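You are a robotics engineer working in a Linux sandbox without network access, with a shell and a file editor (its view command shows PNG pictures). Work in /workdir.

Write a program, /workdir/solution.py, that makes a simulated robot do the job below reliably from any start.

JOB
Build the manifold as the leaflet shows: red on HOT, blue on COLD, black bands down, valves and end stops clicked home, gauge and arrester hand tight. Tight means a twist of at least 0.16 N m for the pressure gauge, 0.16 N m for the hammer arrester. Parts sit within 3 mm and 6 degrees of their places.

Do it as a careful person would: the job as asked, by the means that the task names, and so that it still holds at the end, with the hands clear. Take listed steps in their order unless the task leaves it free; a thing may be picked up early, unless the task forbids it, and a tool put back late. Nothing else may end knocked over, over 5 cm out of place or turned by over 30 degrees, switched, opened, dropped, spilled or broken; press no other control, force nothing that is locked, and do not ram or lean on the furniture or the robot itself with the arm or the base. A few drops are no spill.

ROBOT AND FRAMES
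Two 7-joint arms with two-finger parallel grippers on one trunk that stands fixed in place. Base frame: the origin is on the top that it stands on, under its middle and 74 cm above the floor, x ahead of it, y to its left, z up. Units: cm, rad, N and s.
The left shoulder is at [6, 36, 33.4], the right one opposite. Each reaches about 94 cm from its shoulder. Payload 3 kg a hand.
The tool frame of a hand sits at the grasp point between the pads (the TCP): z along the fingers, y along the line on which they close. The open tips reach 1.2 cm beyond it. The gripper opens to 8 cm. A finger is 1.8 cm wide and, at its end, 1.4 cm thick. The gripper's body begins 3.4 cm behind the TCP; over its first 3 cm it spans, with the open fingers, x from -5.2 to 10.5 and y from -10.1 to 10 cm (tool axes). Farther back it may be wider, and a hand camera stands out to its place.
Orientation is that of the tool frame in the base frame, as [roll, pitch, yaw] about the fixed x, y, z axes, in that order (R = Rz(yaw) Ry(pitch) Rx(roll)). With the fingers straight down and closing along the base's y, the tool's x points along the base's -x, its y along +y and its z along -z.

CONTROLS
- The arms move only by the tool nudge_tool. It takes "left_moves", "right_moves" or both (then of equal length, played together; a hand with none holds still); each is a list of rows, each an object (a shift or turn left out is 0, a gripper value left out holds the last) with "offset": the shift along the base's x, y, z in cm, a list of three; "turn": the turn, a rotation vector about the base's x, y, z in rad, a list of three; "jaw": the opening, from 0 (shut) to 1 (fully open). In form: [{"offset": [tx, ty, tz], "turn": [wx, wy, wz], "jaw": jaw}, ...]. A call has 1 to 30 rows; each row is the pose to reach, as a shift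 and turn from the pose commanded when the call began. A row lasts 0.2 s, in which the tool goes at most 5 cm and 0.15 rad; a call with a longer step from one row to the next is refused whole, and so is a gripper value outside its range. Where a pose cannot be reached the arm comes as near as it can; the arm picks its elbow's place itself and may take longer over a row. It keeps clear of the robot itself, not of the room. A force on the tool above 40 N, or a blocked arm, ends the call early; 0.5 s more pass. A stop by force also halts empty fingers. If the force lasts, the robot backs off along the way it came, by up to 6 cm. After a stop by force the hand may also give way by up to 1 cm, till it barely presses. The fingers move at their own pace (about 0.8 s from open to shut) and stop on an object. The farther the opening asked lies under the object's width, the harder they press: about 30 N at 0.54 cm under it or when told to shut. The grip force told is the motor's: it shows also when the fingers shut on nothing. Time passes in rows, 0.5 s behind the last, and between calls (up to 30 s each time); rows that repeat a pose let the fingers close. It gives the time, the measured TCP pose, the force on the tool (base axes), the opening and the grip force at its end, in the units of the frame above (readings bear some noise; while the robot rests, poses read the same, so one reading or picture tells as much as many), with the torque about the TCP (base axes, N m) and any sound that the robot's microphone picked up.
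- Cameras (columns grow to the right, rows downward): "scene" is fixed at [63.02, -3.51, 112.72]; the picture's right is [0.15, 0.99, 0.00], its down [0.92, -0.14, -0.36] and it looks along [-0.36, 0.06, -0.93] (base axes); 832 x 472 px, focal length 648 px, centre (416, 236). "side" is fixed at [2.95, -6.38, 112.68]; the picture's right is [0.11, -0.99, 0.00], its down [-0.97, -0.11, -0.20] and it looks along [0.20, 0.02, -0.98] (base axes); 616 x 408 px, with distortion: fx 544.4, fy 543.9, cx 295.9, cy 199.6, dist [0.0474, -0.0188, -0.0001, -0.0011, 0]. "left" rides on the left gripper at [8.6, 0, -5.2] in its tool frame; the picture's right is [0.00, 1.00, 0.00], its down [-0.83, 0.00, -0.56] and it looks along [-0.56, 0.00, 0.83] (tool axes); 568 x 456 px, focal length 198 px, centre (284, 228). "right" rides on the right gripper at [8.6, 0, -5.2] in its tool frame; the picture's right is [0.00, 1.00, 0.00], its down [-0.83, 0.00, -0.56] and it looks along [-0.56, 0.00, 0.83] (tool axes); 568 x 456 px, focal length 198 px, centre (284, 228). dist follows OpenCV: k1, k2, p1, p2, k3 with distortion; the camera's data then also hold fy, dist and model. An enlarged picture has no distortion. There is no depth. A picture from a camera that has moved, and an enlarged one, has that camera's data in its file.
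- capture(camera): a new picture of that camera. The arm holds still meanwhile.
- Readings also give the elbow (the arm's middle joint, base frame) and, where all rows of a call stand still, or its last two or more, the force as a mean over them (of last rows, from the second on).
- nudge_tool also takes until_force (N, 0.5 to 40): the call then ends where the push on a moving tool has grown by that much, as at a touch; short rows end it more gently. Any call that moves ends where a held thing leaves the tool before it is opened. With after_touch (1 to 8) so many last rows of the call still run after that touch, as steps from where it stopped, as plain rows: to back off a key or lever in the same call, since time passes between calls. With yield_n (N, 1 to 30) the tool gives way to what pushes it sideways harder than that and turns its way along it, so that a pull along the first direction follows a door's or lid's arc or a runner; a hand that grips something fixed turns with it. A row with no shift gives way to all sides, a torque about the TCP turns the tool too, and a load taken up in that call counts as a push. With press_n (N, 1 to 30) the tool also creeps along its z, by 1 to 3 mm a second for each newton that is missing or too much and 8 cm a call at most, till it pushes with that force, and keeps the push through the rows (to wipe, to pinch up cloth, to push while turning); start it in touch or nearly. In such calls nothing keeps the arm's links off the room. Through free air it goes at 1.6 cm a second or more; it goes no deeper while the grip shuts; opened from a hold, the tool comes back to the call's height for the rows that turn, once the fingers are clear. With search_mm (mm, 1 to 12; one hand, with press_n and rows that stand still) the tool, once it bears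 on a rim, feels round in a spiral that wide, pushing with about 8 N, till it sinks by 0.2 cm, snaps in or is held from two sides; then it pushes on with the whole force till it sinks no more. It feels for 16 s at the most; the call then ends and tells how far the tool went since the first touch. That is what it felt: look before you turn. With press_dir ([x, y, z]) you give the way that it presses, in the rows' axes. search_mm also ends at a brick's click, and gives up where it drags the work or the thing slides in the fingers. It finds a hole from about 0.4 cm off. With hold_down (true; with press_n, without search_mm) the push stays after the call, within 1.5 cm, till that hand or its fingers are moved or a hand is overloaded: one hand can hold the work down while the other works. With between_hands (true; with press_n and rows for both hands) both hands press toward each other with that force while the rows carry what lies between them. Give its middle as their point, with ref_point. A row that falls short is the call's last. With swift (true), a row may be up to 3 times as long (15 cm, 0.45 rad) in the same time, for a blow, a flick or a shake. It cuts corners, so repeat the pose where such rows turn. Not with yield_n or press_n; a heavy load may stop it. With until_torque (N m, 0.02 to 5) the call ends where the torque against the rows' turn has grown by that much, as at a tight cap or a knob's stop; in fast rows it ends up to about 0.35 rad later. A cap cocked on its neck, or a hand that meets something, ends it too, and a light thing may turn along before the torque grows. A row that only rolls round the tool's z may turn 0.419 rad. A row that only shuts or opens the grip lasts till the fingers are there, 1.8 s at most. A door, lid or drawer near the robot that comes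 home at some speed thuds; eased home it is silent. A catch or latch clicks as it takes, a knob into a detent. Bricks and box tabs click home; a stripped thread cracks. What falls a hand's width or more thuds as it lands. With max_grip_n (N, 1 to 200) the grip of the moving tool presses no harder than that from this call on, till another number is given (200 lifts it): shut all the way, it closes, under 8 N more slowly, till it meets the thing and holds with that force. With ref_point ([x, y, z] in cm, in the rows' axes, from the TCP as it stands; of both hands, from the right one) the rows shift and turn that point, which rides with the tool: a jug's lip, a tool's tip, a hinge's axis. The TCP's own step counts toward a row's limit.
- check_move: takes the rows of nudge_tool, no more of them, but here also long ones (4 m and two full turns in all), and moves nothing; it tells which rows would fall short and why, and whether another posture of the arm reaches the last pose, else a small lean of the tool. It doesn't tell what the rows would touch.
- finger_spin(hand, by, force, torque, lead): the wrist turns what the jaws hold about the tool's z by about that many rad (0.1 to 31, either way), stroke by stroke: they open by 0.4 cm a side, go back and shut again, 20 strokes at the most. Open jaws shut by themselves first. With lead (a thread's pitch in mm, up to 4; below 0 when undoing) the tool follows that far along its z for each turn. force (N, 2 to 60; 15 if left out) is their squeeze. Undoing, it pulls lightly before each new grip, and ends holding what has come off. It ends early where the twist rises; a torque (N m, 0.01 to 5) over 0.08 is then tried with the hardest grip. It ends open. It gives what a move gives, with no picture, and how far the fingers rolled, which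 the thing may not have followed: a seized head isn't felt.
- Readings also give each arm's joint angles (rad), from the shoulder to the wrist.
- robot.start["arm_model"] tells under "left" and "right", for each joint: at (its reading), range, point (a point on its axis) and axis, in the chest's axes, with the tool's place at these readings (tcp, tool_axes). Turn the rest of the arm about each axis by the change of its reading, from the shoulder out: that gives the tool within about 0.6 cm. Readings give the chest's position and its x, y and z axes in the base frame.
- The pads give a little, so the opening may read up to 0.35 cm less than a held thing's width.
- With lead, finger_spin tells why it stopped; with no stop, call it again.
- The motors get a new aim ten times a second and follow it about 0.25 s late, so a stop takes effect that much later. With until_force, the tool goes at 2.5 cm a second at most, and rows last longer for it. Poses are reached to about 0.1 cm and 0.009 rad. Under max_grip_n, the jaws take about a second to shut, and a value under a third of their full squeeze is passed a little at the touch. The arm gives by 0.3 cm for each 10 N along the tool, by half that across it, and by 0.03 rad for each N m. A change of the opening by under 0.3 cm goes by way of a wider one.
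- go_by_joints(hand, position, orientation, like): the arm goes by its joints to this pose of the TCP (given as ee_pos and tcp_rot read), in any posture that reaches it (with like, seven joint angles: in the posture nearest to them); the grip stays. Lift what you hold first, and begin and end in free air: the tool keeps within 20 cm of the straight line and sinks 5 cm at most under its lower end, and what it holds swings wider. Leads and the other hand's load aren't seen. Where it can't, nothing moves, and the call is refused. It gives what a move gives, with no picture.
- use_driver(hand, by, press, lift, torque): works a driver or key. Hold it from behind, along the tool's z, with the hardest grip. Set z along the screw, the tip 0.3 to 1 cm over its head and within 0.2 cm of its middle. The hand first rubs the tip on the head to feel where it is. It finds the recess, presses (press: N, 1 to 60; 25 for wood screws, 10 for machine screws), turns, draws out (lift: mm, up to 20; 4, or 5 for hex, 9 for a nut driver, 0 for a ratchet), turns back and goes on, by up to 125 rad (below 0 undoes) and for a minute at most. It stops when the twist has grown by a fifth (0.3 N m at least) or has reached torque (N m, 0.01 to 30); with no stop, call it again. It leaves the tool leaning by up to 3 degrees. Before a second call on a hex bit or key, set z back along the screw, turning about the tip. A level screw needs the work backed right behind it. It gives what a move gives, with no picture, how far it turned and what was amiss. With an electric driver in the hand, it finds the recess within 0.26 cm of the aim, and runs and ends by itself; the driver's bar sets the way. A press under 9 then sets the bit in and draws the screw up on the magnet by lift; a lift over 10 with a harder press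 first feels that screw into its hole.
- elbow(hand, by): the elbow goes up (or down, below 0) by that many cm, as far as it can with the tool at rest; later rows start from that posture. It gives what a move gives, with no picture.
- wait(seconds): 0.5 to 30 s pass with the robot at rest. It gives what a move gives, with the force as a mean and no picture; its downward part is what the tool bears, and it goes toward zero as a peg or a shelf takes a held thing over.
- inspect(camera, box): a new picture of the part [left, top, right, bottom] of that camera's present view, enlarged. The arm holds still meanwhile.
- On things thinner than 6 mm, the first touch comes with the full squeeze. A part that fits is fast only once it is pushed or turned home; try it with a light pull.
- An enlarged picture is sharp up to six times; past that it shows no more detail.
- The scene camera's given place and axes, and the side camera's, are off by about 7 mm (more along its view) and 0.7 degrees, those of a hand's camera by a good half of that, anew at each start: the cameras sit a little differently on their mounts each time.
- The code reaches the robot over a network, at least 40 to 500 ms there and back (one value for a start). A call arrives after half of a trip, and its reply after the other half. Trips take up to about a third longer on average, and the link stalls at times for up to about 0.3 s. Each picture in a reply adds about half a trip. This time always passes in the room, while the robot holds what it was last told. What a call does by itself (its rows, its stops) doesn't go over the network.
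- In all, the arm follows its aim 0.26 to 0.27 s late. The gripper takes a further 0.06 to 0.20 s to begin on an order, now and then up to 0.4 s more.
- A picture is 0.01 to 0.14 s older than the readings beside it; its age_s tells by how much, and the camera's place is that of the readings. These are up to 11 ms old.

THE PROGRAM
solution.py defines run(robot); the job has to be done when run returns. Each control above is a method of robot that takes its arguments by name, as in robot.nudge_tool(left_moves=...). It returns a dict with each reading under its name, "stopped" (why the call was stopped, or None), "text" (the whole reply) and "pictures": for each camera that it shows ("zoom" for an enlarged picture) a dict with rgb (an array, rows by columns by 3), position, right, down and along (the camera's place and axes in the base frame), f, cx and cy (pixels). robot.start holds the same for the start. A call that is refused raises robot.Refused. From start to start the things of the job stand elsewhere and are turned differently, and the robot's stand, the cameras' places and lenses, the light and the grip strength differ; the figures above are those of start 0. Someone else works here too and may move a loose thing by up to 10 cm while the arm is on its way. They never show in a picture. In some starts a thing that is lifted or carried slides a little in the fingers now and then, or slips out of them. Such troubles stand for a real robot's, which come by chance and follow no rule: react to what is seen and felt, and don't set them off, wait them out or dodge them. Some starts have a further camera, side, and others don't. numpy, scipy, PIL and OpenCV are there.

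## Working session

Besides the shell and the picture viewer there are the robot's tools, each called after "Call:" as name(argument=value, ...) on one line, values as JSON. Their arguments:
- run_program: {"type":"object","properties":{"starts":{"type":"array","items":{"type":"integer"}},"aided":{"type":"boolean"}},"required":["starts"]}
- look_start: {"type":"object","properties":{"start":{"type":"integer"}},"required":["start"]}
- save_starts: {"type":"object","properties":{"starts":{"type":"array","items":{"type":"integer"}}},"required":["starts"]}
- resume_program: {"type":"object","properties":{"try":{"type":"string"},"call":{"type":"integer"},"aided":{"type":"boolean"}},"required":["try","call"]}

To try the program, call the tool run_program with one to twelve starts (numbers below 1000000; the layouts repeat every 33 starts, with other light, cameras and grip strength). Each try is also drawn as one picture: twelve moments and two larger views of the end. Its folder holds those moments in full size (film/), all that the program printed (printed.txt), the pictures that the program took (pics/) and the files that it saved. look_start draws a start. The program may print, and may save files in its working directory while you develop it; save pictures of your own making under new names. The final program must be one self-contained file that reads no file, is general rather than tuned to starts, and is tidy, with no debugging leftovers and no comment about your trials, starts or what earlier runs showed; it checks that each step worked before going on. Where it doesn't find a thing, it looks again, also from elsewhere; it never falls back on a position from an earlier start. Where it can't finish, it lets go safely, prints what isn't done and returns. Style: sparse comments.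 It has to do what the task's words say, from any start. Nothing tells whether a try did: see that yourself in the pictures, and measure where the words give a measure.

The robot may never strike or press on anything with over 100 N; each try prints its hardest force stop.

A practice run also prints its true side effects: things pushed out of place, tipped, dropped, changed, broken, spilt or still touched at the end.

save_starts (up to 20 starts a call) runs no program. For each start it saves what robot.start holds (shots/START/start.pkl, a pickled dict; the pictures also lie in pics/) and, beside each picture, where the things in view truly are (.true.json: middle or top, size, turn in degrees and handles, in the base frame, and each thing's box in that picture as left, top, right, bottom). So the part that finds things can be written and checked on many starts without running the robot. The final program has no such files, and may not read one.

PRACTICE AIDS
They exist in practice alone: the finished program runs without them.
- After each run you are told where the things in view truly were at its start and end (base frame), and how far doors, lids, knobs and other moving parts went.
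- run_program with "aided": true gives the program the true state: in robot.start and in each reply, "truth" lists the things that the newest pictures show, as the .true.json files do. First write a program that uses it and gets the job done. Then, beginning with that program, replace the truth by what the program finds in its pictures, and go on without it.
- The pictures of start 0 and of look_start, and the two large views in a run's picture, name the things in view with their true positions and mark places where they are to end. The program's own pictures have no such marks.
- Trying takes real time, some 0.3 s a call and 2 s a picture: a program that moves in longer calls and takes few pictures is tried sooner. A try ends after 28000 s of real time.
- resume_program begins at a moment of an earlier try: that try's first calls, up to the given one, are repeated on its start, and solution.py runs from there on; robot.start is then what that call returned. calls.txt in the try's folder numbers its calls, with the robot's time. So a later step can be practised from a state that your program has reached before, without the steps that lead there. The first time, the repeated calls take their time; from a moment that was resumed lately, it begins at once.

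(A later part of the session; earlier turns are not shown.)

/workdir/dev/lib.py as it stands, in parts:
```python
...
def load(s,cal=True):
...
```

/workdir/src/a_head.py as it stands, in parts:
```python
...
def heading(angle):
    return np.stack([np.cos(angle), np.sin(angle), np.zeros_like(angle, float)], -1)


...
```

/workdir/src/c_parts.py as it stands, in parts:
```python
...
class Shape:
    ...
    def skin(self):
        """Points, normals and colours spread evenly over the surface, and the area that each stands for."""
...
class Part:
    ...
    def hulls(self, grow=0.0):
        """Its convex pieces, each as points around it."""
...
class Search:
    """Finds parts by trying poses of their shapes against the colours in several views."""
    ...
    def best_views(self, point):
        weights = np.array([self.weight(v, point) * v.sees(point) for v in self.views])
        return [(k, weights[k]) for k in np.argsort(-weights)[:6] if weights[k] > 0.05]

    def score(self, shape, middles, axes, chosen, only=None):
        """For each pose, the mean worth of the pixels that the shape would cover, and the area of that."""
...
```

```bash
cd /workdir; cat src/d_board.py dev/lib.py dev/t_cal.py dev/t_det.py dev/collect1.py
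```

```text
# ---------------------------------------------------------------- the board

STUB_TOP = 9.88
STUBS = np.array([[x, y, 0.0] for x in (-4.8, 4.8) for y in (-7.0, 0.0, 7.0)])
PORTS = np.array([[x, 14.47, -1.68] for x in (-4.8, 4.8)])
PLATE = box([-11.0, -12.5, -9.88], [13.5, 19.5, -7.08])
HEADER = Shape("header", (0, 30.5, 1.6, COPPER, COPPER), (6.7, 8.1, 1.95, PAINT, PAINT), (21.7, 23.1, 1.95, PAINT, PAINT))
STUB = Shape("stub", (0, 4.0, 0.635, COPPER, COPPER), (0, 1.6, 0.9, COPPER, COPPER), (3.9, 4.01, 0.557, BLACK, BLACK))
PORT = Shape("port", (0, 2.5, 1.15, BRASS, BRASS), (2.0, 2.51, 0.66, BLACK, BLACK))


@dataclass
class Board:
    """Its frame lies amid the stub tops, with x from COLD to HOT and y towards the ports."""
    p: np.ndarray
    yaw: float

    def at(self, local):
        return self.p + np.asarray(local, float) @ turn(UP * self.yaw).T

    def fittings(self):
        along = frame(heading(self.yaw + np.pi / 2), UP)
        return ([Part(HEADER, self.at([x, -11.2, -5.1]), along) for x in (-4.8, 4.8)]
                + [Part(STUB, self.at(stub - UP * 4), np.eye(3)) for stub in STUBS]
                + [Part(PORT, self.at(port - UP * 2.5), np.eye(3)) for port in PORTS])

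    def hulls(self):
        """Everything on it that has a part's colour."""
        labels = [self.at(box([x - 1.3, -0.2, -7.1], [x + 1.3, 7.2, -7.0])) for x in (-9.2, 11.9)]
        return labels + [hull for fitting in self.fittings() for hull in fitting.hulls(0.2)]


def stub_likeness(view, grid, step):
    """High where a grey disc lies within warm surroundings."""
    warm = view.sample(view.chroma.sum(-1), grid)
    warm = np.abs(warm - np.median(warm) + 0.45)
    score = cv2.filter2D(np.minimum(warm, 0.9), -1, ring(0.62, 0.95, step))
    return (score - 1.5 * cv2.filter2D(warm, -1, ring(0, 0.42, step))) * view.sees(grid)


def find_board(view):
    step = 0.15
    grid = plane((10, -30), (62, 30), step, STUB_TOP)
    score = ndi.maximum_filter(stub_likeness(view, grid, step), 3).clip(0, 0.5)
    best = (0.0, None)
    for yaw in np.arange(-np.pi / 2, np.pi / 2, 0.025):
        shifts = np.rint(Board(np.zeros(3), yaw).at(STUBS)[:, :2] / step).astype(int)
        total = sum(np.roll(score, -shift, (0, 1)) for shift in shifts)
        if total.max() > best[0]:
            best = (total.max(), Board(grid.reshape(-1, 3)[total.argmax()], yaw))
    find_board.score=best[0]
    return best[1] if best[0] > 1.0 else None


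def stub_centre(view, guess, reach):
    """The picture position of a stub's dark disc, or None."""
    step = 0.06
    grid = plane(guess - reach - 1, guess + reach + 1, step, guess[2])
    if not view.sees(grid).all():
        return None
    score = stub_likeness(view, grid, step) * (np.linalg.norm(grid - guess, axis=-1) < reach)
    centre = grid.reshape(-1, 3)[score.argmax()]
    spokes = heading(np.linspace(0, 2 * np.pi, 40, endpoint=False))
    radii = np.linspace(0.25, 0.8, 23)
    warm = np.exp(view.log[..., 0]) - np.exp(view.log[..., 2])
    for _ in range(3):
        rise = np.diff(view.sample(warm, centre + spokes[:, None] * radii[:, None]), axis=1)
        weight = np.maximum(rise - 0.5 * rise.max(1, keepdims=True), 0) + 1e-9
        edge = weight @ (radii[1:] + radii[:-1]) / 2 / weight.sum(1)
        fit = least_squares(lambda c: spokes[:, :2] @ c[:2] + c[2] - edge, [0, 0, 0.55], loss="cauchy", f_scale=0.03)
        centre = centre + [fit.x[0], fit.x[1], 0]
    if np.median(np.abs(fit.fun)) < 0.025 and abs(fit.x[2] - 0.55) < 0.07:
        return view.project(centre)
    return None


def calibrate(camera, views, board, move_board):
    """Fits the camera's mount (and the board) to the stubs in several views; tells whether that worked."""
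    for reach in (1.3, 0.3):
        found = [(v, stub, stub_centre(v, board.at(stub), reach)) for v in views for stub in STUBS]
        found = [entry for entry in found if entry[2] is not None]
        if len(found) < 14:
            return False

        def misfit(x):
            moved = Board(board.p + x[6:9], board.yaw + x[9])
            lens = {v: camera.place(v.p, v.R, x[:6]) for v in views}
            out = [x[:3] / 5, x[3:6] * 10, x[6:] * (0.01 if move_board else np.array([30, 30, 30, 3000]))]
            for v, stub, uv in found:
                local = (moved.at(stub) - lens[v][0]) @ lens[v][1]
                out.append(v.centre + v.f * local[:2] / local[2] - uv)
            return np.concatenate(out)

        fit = least_squares(misfit, np.r_[camera.error, np.zeros(4)], loss="cauchy", f_scale=0.4)
        camera.error, board.p, board.yaw = fit.x[:6], board.p + fit.x[6:9], board.yaw + fit.x[9]
        for v in views:
            v.settle()
    calibrate.info=(len(found),np.median(np.abs(fit.fun[10:])),np.abs(fit.fun[10:]).max())
    return np.median(np.abs(fit.fun[10:])) < 0.35


import glob,pickle,time,sys,os
for _f in sorted(glob.glob('/workdir/src/[a-y]_*.py')): exec(compile(open(_f).read(),_f,'exec'))
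np.set_printoptions(precision=3,suppress=True,linewidth=170)
def load(s,cal=True):
    d=pickle.load(open(glob.glob(f'/workdir/runs/02[01]_start{s}/survey.pkl')[0],'rb'))
    cams={h:Camera() for h in('left','right')}; c=None
    if cal:
        c=pickle.load(open(f'/workdir/dev/cal{s}.pkl','rb'))
        for h in cams: cams[h].error,cams[h].wood=c[h]
    vs=[]
    for q in d['views']:
        v=View(cams[q['hand']],q['p'],q['R'],q); v.tag=q['tag']; v.hand=q['hand']; v.rgb=q['rgb']; vs.append(v)
    return d,cams,vs,(Board(*c['board']) if cal else None)
ST=[0,1,3,4,6,8,11,12,14,18,19,21,22,23]
exec(open('dev/lib.py').read())
for s in ST:
    d,cams,vs,_=load(s,False); t=time.time()
    b=Board(d['B']+[0,0.01,9.88],0.0)
    for h in('left','right'):
        cv=[v for v in vs if v.hand==h and v.tag=='cal']
        ok=calibrate(cams[h],cv,b,False)
        for v in vs: v.settle()
        print(s,ok,np.round(calibrate.info,2),end=' ')
        g=b.at(plane((-2,-6),(2,12),.3,-7.1)); cams[h].wood=np.median(np.concatenate([v.sample(v.chroma,g)[v.sees(g)] for v in cv]),0)
    pickle.dump({**{h:(cams[h].error,cams[h].wood) for h in cams},'board':(b.p,b.yaw)},open(f'dev/cal{s}.pkl','wb'))
exec(open('dev/lib.py').read())
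def draw(v,parts,extra=()):
    im=v.rgb.copy()
    for hs,c in [(p.hulls(),(0,255,0)) for p in parts]+[(extra,(255,0,255))]:
        cs,_=cv2.findContours(cover(v,hs).astype(np.uint8),cv2.RETR_LIST,cv2.CHAIN_APPROX_NONE); cv2.drawContours(im,cs,-1,c,1)
    return im
if __name__=='__main__':
  for s in [int(a) for a in sys.argv[1:]] or ST:
    d,cams,vs,b=load(s); t=time.time()
    S=Search(vs,b.hulls()); sd=S.seeds((2,-47),(64,b.p[1]+49)); sd=[p for p in sd if not(p[0]-b.p[0]>19.4 and -16<p[1]-b.p[1]<27) and np.hypot(p[0]-6,abs(p[1])-36)>8.5 and np.hypot(p[0],p[1])>6]
    t1=time.time(); ps=S.parts(sd)
    print(s,len(sd),'%.1f %.1f'%(t1-t,time.time()-t1),{sh.name:sum(p.shape is sh for p in ps) for sh in SHAPES},'minmatch',{sh.name[:3]:round(min([p.match for p in ps if p.shape is sh]+[9]),2) for sh in SHAPES}.__repr__().replace('np.float64',''))
    for tr in d['truth']:
        c=np.array(tr['centre'],float)
        if 'valve' in tr['name']: c-=0.5*heading(np.radians(tr['yaw']-90))
        p=min(ps,key=lambda p:np.linalg.norm(p.middle-c)); e=p.middle-c
        dy=np.degrees(wrap(bearing(p.R[:,0])-np.radians(tr['yaw']-90))) if p.shape is VALVE else 0
        if np.linalg.norm(e)>.35 or abs(dy)>6 or p.shape.name not in tr['name'] or {RED:'red',BLUE:'blue',None:''}[p.colour] not in tr['name'] or p.upright!=(tr['tilt']==0): print('   BAD',tr['name'],c,e,round(dy),p.shape.name,p.colour,p.R[:,2])
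    for p in ps:
        if not p.upright or p.match<.45: print('   ?',p.shape.name,p.middle.round(1),p.R[:,2].round(2),round(p.match,2))
  z=[draw(v,ps,b.hulls()) for v in vs if v.tag=='zone']+[draw(vs[1],ps,b.hulls())]
  z=[cv2.resize(i,(568,456)) for i in z]
  cv2.imwrite('v/a.png',np.vstack([np.hstack(z[i:i+3]) for i in(0,3,6,9)])[:,:,::-1])
import numpy as np, cv2, pickle
from scipy.spatial.transform import Rotation as Rot
np.set_printoptions(precision=3,suppress=True,linewidth=170)
def rpy(r): return Rot.from_euler('xyz', r)
def down(yaw=0.0, tilt=(0,0,0)):
    return Rot.from_rotvec(tilt)*Rot.from_rotvec([0,0,yaw])*Rot.from_matrix(np.diag([-1.,1,-1]))
M=np.array([[0,1,0],[-.8265,0,-.563],[-.563,0,.8265]]).T
CAL={'left':[0.505,0.065,0.33,0.0035,-0.002,-0.0025],'right':[0.11,0.14,-1.025,0.0035,0,-0.003]}
class Bot:
    def __init__(s, robot):
        s.r=robot; s.last=dict(robot.start)
    def take(s,o):
        s.last.update(o); s.o=o
        for k,v in o.items():
            if 'reach' in k or 'sound' in k or 'heard' in k or (k=='stopped' and v): print('   !',k,v)
        return o
    def meas(s,h): return np.array(s.last[h+'_ee_pos'],float), rpy(s.last[h+'_tcp_rot'])
    def go(s,h,p=None,R=None,jaw=None,step=4.0,hold=0,**kw):
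        p0,R0=s.meas(h)
        p=p0 if p is None else np.array(p,float); R=R0 if R is None else R
        rv=(R*R0.inv()).as_rotvec(); d=p-p0
        n=max(1,int(np.ceil(max(np.linalg.norm(d)/step,np.linalg.norm(rv)/0.13))))
        if n+hold>30:
            s.go(h,p0+d/2,Rot.from_rotvec(rv/2)*R0,jaw,step,0,**kw); return s.go(h,p,R,jaw,step,hold,**kw)
        rows=[]
        for i in list(range(1,n+1))+[n]*hold:
            row={'offset':(d*i/n).tolist(),'turn':(rv*i/n).tolist()}
            if jaw is not None: row['jaw']=jaw
            rows.append(row)
        return s.take(s.r.nudge_tool(**{h+'_moves':rows},**kw))
    def fine(s,h,p,R,tol=0.03,n=4,**kw):
        s.go(h,p,R,hold=1,**kw)
        for i in range(n):
            e=s.meas(h)[0]-p
            if np.linalg.norm(e)<tol: break
            s.go(h,p,R,hold=1)
        print('fine',i,s.meas(h)[0]-p)
    def rel(s,h,d,n=1,hold=0,turn=(0,0,0),jaw=None,**kw):
        rows=[{'offset':(np.array(d,float)*i/n).tolist(),'turn':(np.array(turn,float)*i/n).tolist()} for i in list(range(1,n+1))+[n]*hold]
        if jaw is not None:
            for r in rows: r['jaw']=jaw
        return s.take(s.r.nudge_tool(**{h+'_moves':rows},**kw))
    def show(s,h,tag=''):
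        o=s.o; print(tag,o.get('clock'),o[h+'_ee_pos'],o[h+'_tcp_rot'],'F',o.get(h+'_mean force') or o[h+'_contact_force'],'M',o[h+'_moment'],'w',o[h+'_width'],o[h+'_grasp_force'],{k:v for k,v in o.items() if not k.startswith(('left_','right_','chest','text','truth','pictures','clock','stopped')) and 'joints allow' not in k})
    def cam(s,h):
        p,R=s.meas(h); A=R.as_matrix()@M; x=np.array(CAL[h]); A2=A@Rot.from_rotvec(x[3:]).as_matrix()
        return dict(position=p+R.apply([8.6,0,-5.15])+A@x[:3],right=A2[:,0],down=A2[:,1],along=A2[:,2],f=198.3,cx=284.,cy=228.,pose=(p,R))
    def snap(s,h,name,P=None,half=3):
        c=s.cam(h)
        if P is None: q=s.r.capture(camera=h)['pictures'][h]
        else:
            u,v=proj(c,P); r=min(227,half*c['f']/((np.asarray(P)-c['position'])@c['along'])); w=r*568/456
            u=np.clip(u,w,568-w); v=np.clip(v,r,456-r)
            q=s.r.inspect(camera=h,box=[int(u-w),int(v-r),int(u+w),int(v+r)])['pictures']['zoom']
        c.update({k:q[k] for k in('rgb','f','cx','cy')}); c['both']={k:s.meas(k) for k in('left','right')}
        pickle.dump(c,open(name+'.pkl','wb')); cv2.imwrite(name+'.png',c['rgb'][:,:,::-1]); return c
    def truth(s,name):
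        o=s.r.capture(camera='scene')
        for t in o['truth']:
            if name in t['name']: print('  T',t['name'],t['centre'],t['yaw'],t['tilt'],t['foot_top_z'])
def proj(c,P):
    d=np.asarray(P,float)-np.asarray(c['position']); z=d@np.asarray(c['along'])
    return np.stack([c['cx']+c['f']*(d@np.asarray(c['right']))/z, c['cy']+c['f']*(d@np.asarray(c['down']))/z],-1)
class Chain:
    def __init__(s, model, origin):
        s.at=np.array(model['at']); s.lo,s.hi=np.array(model['range']).T
        s.pt=np.array(model['point'])+origin; s.ax=np.array(model['axis']); s.ax/=np.linalg.norm(s.ax,axis=1)[:,None]
        s.tcp=np.array(model['tcp'])+origin; s.R=np.array(model['tool_axes']).T
    def fk(s,q):
        n=len(q); R=np.tile(np.eye(3),(n,1,1)); t=np.zeros((n,3)); P=[];A=[]
        for j in range(7):
            p=R@s.pt[j]+t; a=R@s.ax[j]; P.append(p);A.append(a)
            Q=Rot.from_rotvec(a*(q[:,j]-s.at[j])[:,None]).as_matrix()
            R=Q@R; t=np.einsum('nij,nj->ni',Q,t-p)+p
        return R@s.tcp+t,R@s.R,np.stack(P,1),np.stack(A,1)
    def ik(s,p,R,q,it=40,m=0.06):
        q=np.array(q,float)
        for i in range(it):
            t,Q,P,A=s.fk(q)
            e=np.c_[(p-t)/20,Rot.from_matrix(R@Q.transpose(0,2,1)).as_rotvec()]
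            J=np.concatenate([np.cross(A,t[:,None]-P)/20,A],2).transpose(0,2,1)
            for k in range(2):
                d=np.einsum('nij,ni->nj',J,np.linalg.solve(J@J.transpose(0,2,1)+0.003*np.eye(6),e[...,None])[...,0])
                if k==0: J=J*~(((q<=s.lo+m)&(d<0))|((q>=s.hi-m)&(d>0)))[:,None,:]
            q=np.clip(q+d*np.minimum(1,0.4/(abs(d).max(1,keepdims=True)+1e-9)),s.lo+m,s.hi-m)
        return q,np.linalg.norm(e,axis=1)<0.005
def grasp(yaw,lean): return down(yaw)*Rot.from_rotvec([0,lean,0])
def run(robot):
    b=Bot(robot); out=[]
    tr=robot.start['truth']; ri=np.array([t['centre'] for t in tr if 'riser' in t['name']])
    B=np.array([ri[:,0].max()-12.5, ri[:,1].min()+34.5-1.5,0]) if len(ri)>3 else np.array([35,-3,0])
    def shot(h,tag,p,yaw,lean=0,boxes=(None,)):
        b.go(h,p,grasp(yaw,lean),hold=2)
        for bx in boxes:
            q=robot.capture(camera=h)['pictures'][h] if bx is None else robot.inspect(camera=h,box=bx)['pictures']['zoom']
            P,R=b.meas(h); out.append(dict(hand=h,tag=tag,p=P,R=R.as_matrix(),rgb=q['rgb'],f=q['f'],cx=q['cx'],cy=q['cy'],zoom=bx is not None,given=q['position']))
    Z=[[110,0,458,280]]
    b.go('right',[45,-50,45],down(0)); b.go('left',b.meas('left')[0]*[1,1,0]+[0,0,32])
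    shot('left','wide',[36,0,32],-0.3)
    for i,(dx,dy,z,yaw,lean) in enumerate([(0,0,22,0,0),(0,0,18,-1.57,0),(0,0,22,-2.6,0),(0,-5,19,-1.4,.6),(0,0,20,1.57,0)]):
        shot('left','cal',B+[dx,dy,z],yaw,lean)
    shot('left','zone',[44,30,26],1.2,0,Z); shot('left','zone',[50,36,27],0,0,Z); shot('left','zone',[37,22,26],-.6,0,Z); shot('left','zone',[34,36,27],0,.45,Z);shot('left','zone',[42,28,27],-1.4,0,Z)
    b.go('left',[45,50,45],down(0)); b.go('right',[38,-5,28],down(0))
    
    for i,(dx,dy,z,yaw,lean) in enumerate([(0,0,22,0,0),(0,0,18,1.57,0),(0,0,22,2.8,0),(0,5,19,1.4,.6),(0,0,20,-1.1,0)]):
        shot('right','cal',B+[dx,dy,z],yaw,lean)
    shot('right','zone',[42,-30,26],-1.2,0,Z); shot('right','zone',[50,-36,27],0,0,Z); shot('right','zone',[34,-36,27],0,.45,Z); shot('right','zone',[26,-18,24],.7,.45,Z); shot('right','zone',[34,-24,26],1.4,0,Z);shot('right','zone',[50,-16,28],.3,0,Z)
    b.go('right',[45,-50,45],down(0))
    o=robot.capture(camera='scene')
    pickle.dump(dict(views=out,truth=tr,B=B,scene=o['pictures']['scene']),open('survey.pkl','wb'))
```

View /workdir/start0/pics/000_scene.png

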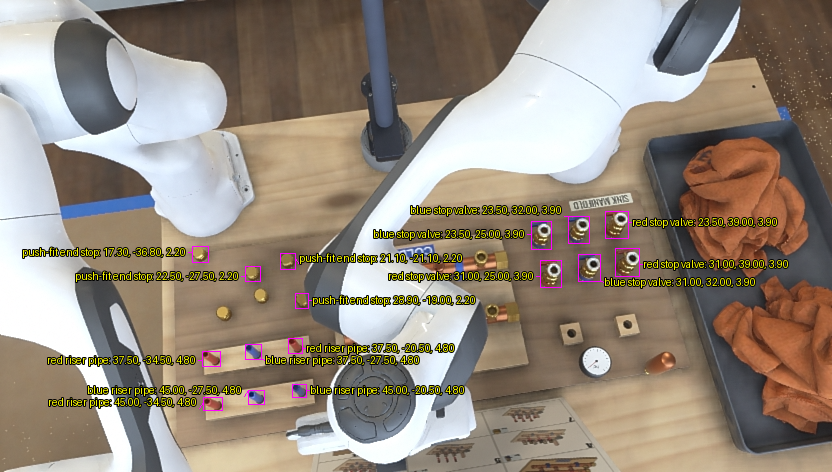

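```bash
cd /workdir; python3 - <<'E'
exec(open('dev/lib.py').read())
d,cams,vs,b=load(22)
z=[v.rgb for v in vs if v.tag=='zone']
print(len(z),[ (v.tag,round(v.f)) for v in vs])
cv2.imwrite('v/a.png',np.vstack([np.hstack([z[0],z[2],z[4]]),np.hstack([z[5],z[7],z[9]])])[:,:,::-1])
E
```

```text
11 [('wide', 198), ('cal', 198), ('cal', 198), ('cal', 198), ('cal', 198), ('cal', 198), ('zone', 323), ('zone', 323), ('zone', 323), ('zone', 323), ('zone', 323), ('cal', 198), ('cal', 198), ('cal', 198), ('cal', 198), ('cal', 198), ('zone', 323), ('zone', 323), ('zone', 323), ('zone', 323), ('zone', 323), ('zone', 323)]
```

View /workdir/v/a.png

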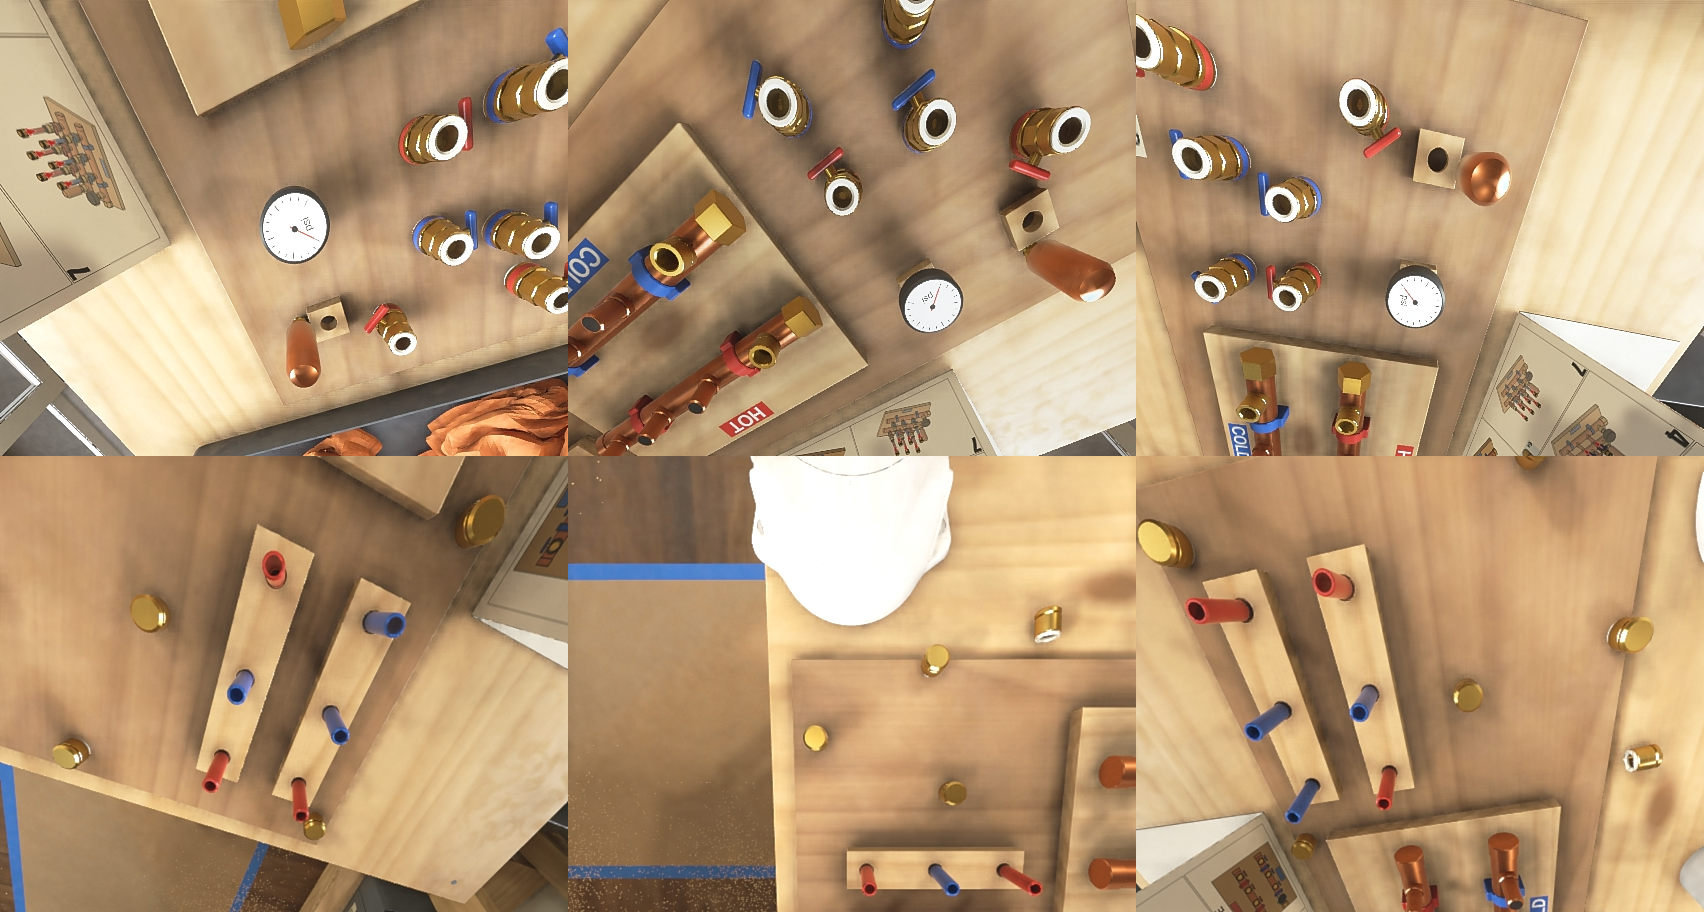

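```bash
cd /workdir; cat > dev/t_sc.py <<'E'
exec(open('dev/lib.py').read())
names='BRASS COPPER RED BLUE WHITE BLACK PAINT'.split()
for s in [22,0,11]:
    t=time.time(); d,cams,vs,b=load(s); t1=time.time()
    S=Search(vs,b.hulls()); print('load %.1f maps %.1f'%(t1-t,time.time()-t1))
    for tr in d['truth'][::2]:
        c=np.array(tr['centre'],float)
        if 'valve' in tr['name']: c-=0.5*heading(np.radians(tr['yaw']-90))
        sh=[x for x in SHAPES if x.name in tr['name']][0]
        ch=S.best_views(c)
        out={names[k]:round(float(S.score(sh,c[None],UP[None],ch,only=k)[0][0]),2) for k in np.unique(sh.skin[2])}
        print(tr['name'],tr['tilt'],S.score(sh,c[None],UP[None],ch)[0].round(2),out,[(int(k),round(float(w),2)) for k,w in ch])
E
python3 dev/t_sc.py
```

```text
load 0.6 maps 14.6
red riser pipe 0 [0.23] {'BLACK': -0.07, 'PAINT': 0.25} [(17, 1.0), (20, 1.0), (16, 1.0), (21, 1.0), (19, 0.72), (3, 0.16)]
blue riser pipe 0 [0.37] {'BLACK': 0.17, 'PAINT': 0.38} [(20, 1.0), (21, 1.0), (17, 1.0), (16, 1.0), (3, 0.37), (14, 0.36)]
blue riser pipe 0 [0.37] {'BLACK': 0.03, 'PAINT': 0.39} [(20, 1.0), (19, 1.0), (17, 1.0), (21, 1.0), (16, 1.0), (18, 0.98)]
red stop valve 0 [0.35] {'BRASS': 0.44, 'WHITE': 0.26, 'BLACK': 0.2, 'PAINT': 0.19} [(9, 1.0), (10, 0.97), (6, 0.79), (5, 0.06)]
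blue stop valve 0 [0.28] {'BRASS': 0.34, 'WHITE': 0.25, 'BLACK': -0.05, 'PAINT': 0.32} [(6, 1.0), (8, 1.0), (9, 0.91), (10, 0.89), (11, 0.33), (3, 0.32)]
blue stop valve 0 [0.26] {'BRASS': 0.25, 'WHITE': 0.36, 'BLACK': 0.1, 'PAINT': 0.16} [(6, 1.0), (10, 1.0), (9, 1.0), (8, 1.0), (1, 0.21), (0, 0.2)]
push-fit end stop 90 [0.26] {'BRASS': 0.29, 'WHITE': -0.31, 'BLACK': 0.0} [(19, 0.99), (20, 0.71), (18, 0.6), (14, 0.3), (15, 0.3), (2, 0.26)]
push-fit end stop 0 [0.59] {'BRASS': 0.63, 'WHITE': -0.52, 'BLACK': 0.0} [(18, 0.95), (19, 0.86), (16, 0.79), (0, 0.13), (2, 0.07)]
load 6.2 maps 17.2
red riser pipe 0 [0.21] {'BLACK': -0.05, 'PAINT': 0.23} [(17, 1.0), (20, 1.0), (16, 1.0), (21, 0.98), (19, 0.72), (3, 0.16)]
blue riser pipe 0 [0.39] {'BLACK': 0.18, 'PAINT': 0.4} [(20, 1.0), (21, 1.0), (17, 1.0), (16, 1.0), (3, 0.36), (14, 0.36)]
blue riser pipe 0 [0.39] {'BLACK': 0.03, 'PAINT': 0.41} [(20, 1.0), (19, 1.0), (17, 1.0), (21, 1.0), (16, 1.0), (18, 0.96)]
red stop valve 0 [0.33] {'BRASS': 0.47, 'WHITE': 0.22, 'BLACK': -0.18, 'PAINT': 0.26} [(9, 1.0), (10, 0.96), (6, 0.78), (5, 0.07)]
blue stop valve 0 [0.3] {'BRASS': 0.37, 'WHITE': 0.21, 'BLACK': -0.19, 'PAINT': 0.46} [(8, 1.0), (6, 0.99), (9, 0.92), (10, 0.87), (11, 0.32), (1, 0.31)]
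blue stop valve 0 [0.2] {'BRASS': 0.23, 'WHITE': 0.29, 'BLACK': -0.09, 'PAINT': 0.05} [(6, 1.0), (10, 1.0), (9, 1.0), (8, 1.0), (11, 0.21), (0, 0.2)]
push-fit end stop 0 [0.61] {'BRASS': 0.65, 'WHITE': -0.63, 'BLACK': 0.0} [(19, 1.0), (20, 0.96), (16, 0.92), (18, 0.76), (11, 0.39), (1, 0.38)]
push-fit end stop 0 [0.56] {'BRASS': 0.61, 'WHITE': -0.55, 'BLACK': 0.0} [(20, 0.96), (19, 0.91), (18, 0.85), (0, 0.14)]
load 0.2 maps 4.6
red riser pipe 0 [0.22] {'BLACK': -0.1, 'PAINT': 0.23} [(20, 1.0), (21, 1.0), (17, 1.0), (16, 1.0), (19, 0.73), (3, 0.16)]
blue riser pipe 0 [0.41] {'BLACK': 0.13, 'PAINT': 0.42} [(20, 1.0), (21, 1.0), (17, 1.0), (16, 1.0), (14, 0.37), (3, 0.36)]
blue riser pipe 0 [0.37] {'BLACK': -0.02, 'PAINT': 0.4} [(20, 1.0), (19, 1.0), (17, 1.0), (21, 1.0), (16, 1.0), (18, 0.98)]
red stop valve 0 [0.31] {'BRASS': 0.46, 'WHITE': 0.25, 'BLACK': -0.3, 'PAINT': 0.18} [(9, 1.0), (10, 0.94), (6, 0.79), (5, 0.07)]
blue stop valve 0 [0.29] {'BRASS': 0.37, 'WHITE': 0.21, 'BLACK': -0.2, 'PAINT': 0.43} [(8, 1.0), (6, 1.0), (9, 0.91), (10, 0.84), (11, 0.32), (1, 0.32)]
blue stop valve 0 [0.22] {'BRASS': 0.24, 'WHITE': 0.29, 'BLACK': -0.01, 'PAINT': 0.13} [(6, 1.0), (10, 1.0), (9, 1.0), (8, 1.0), (1, 0.21), (0, 0.2)]
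push-fit end stop 0 [0.62] {'BRASS': 0.67, 'WHITE': -0.69, 'BLACK': 0.0} [(19, 1.0), (20, 0.93), (18, 0.76), (11, 0.39), (1, 0.37), (14, 0.32)]
push-fit end stop 0 [0.58] {'BRASS': 0.63, 'WHITE': -0.62, 'BLACK': 0.0} [(18, 0.88), (19, 0.86), (0, 0.12)]
```

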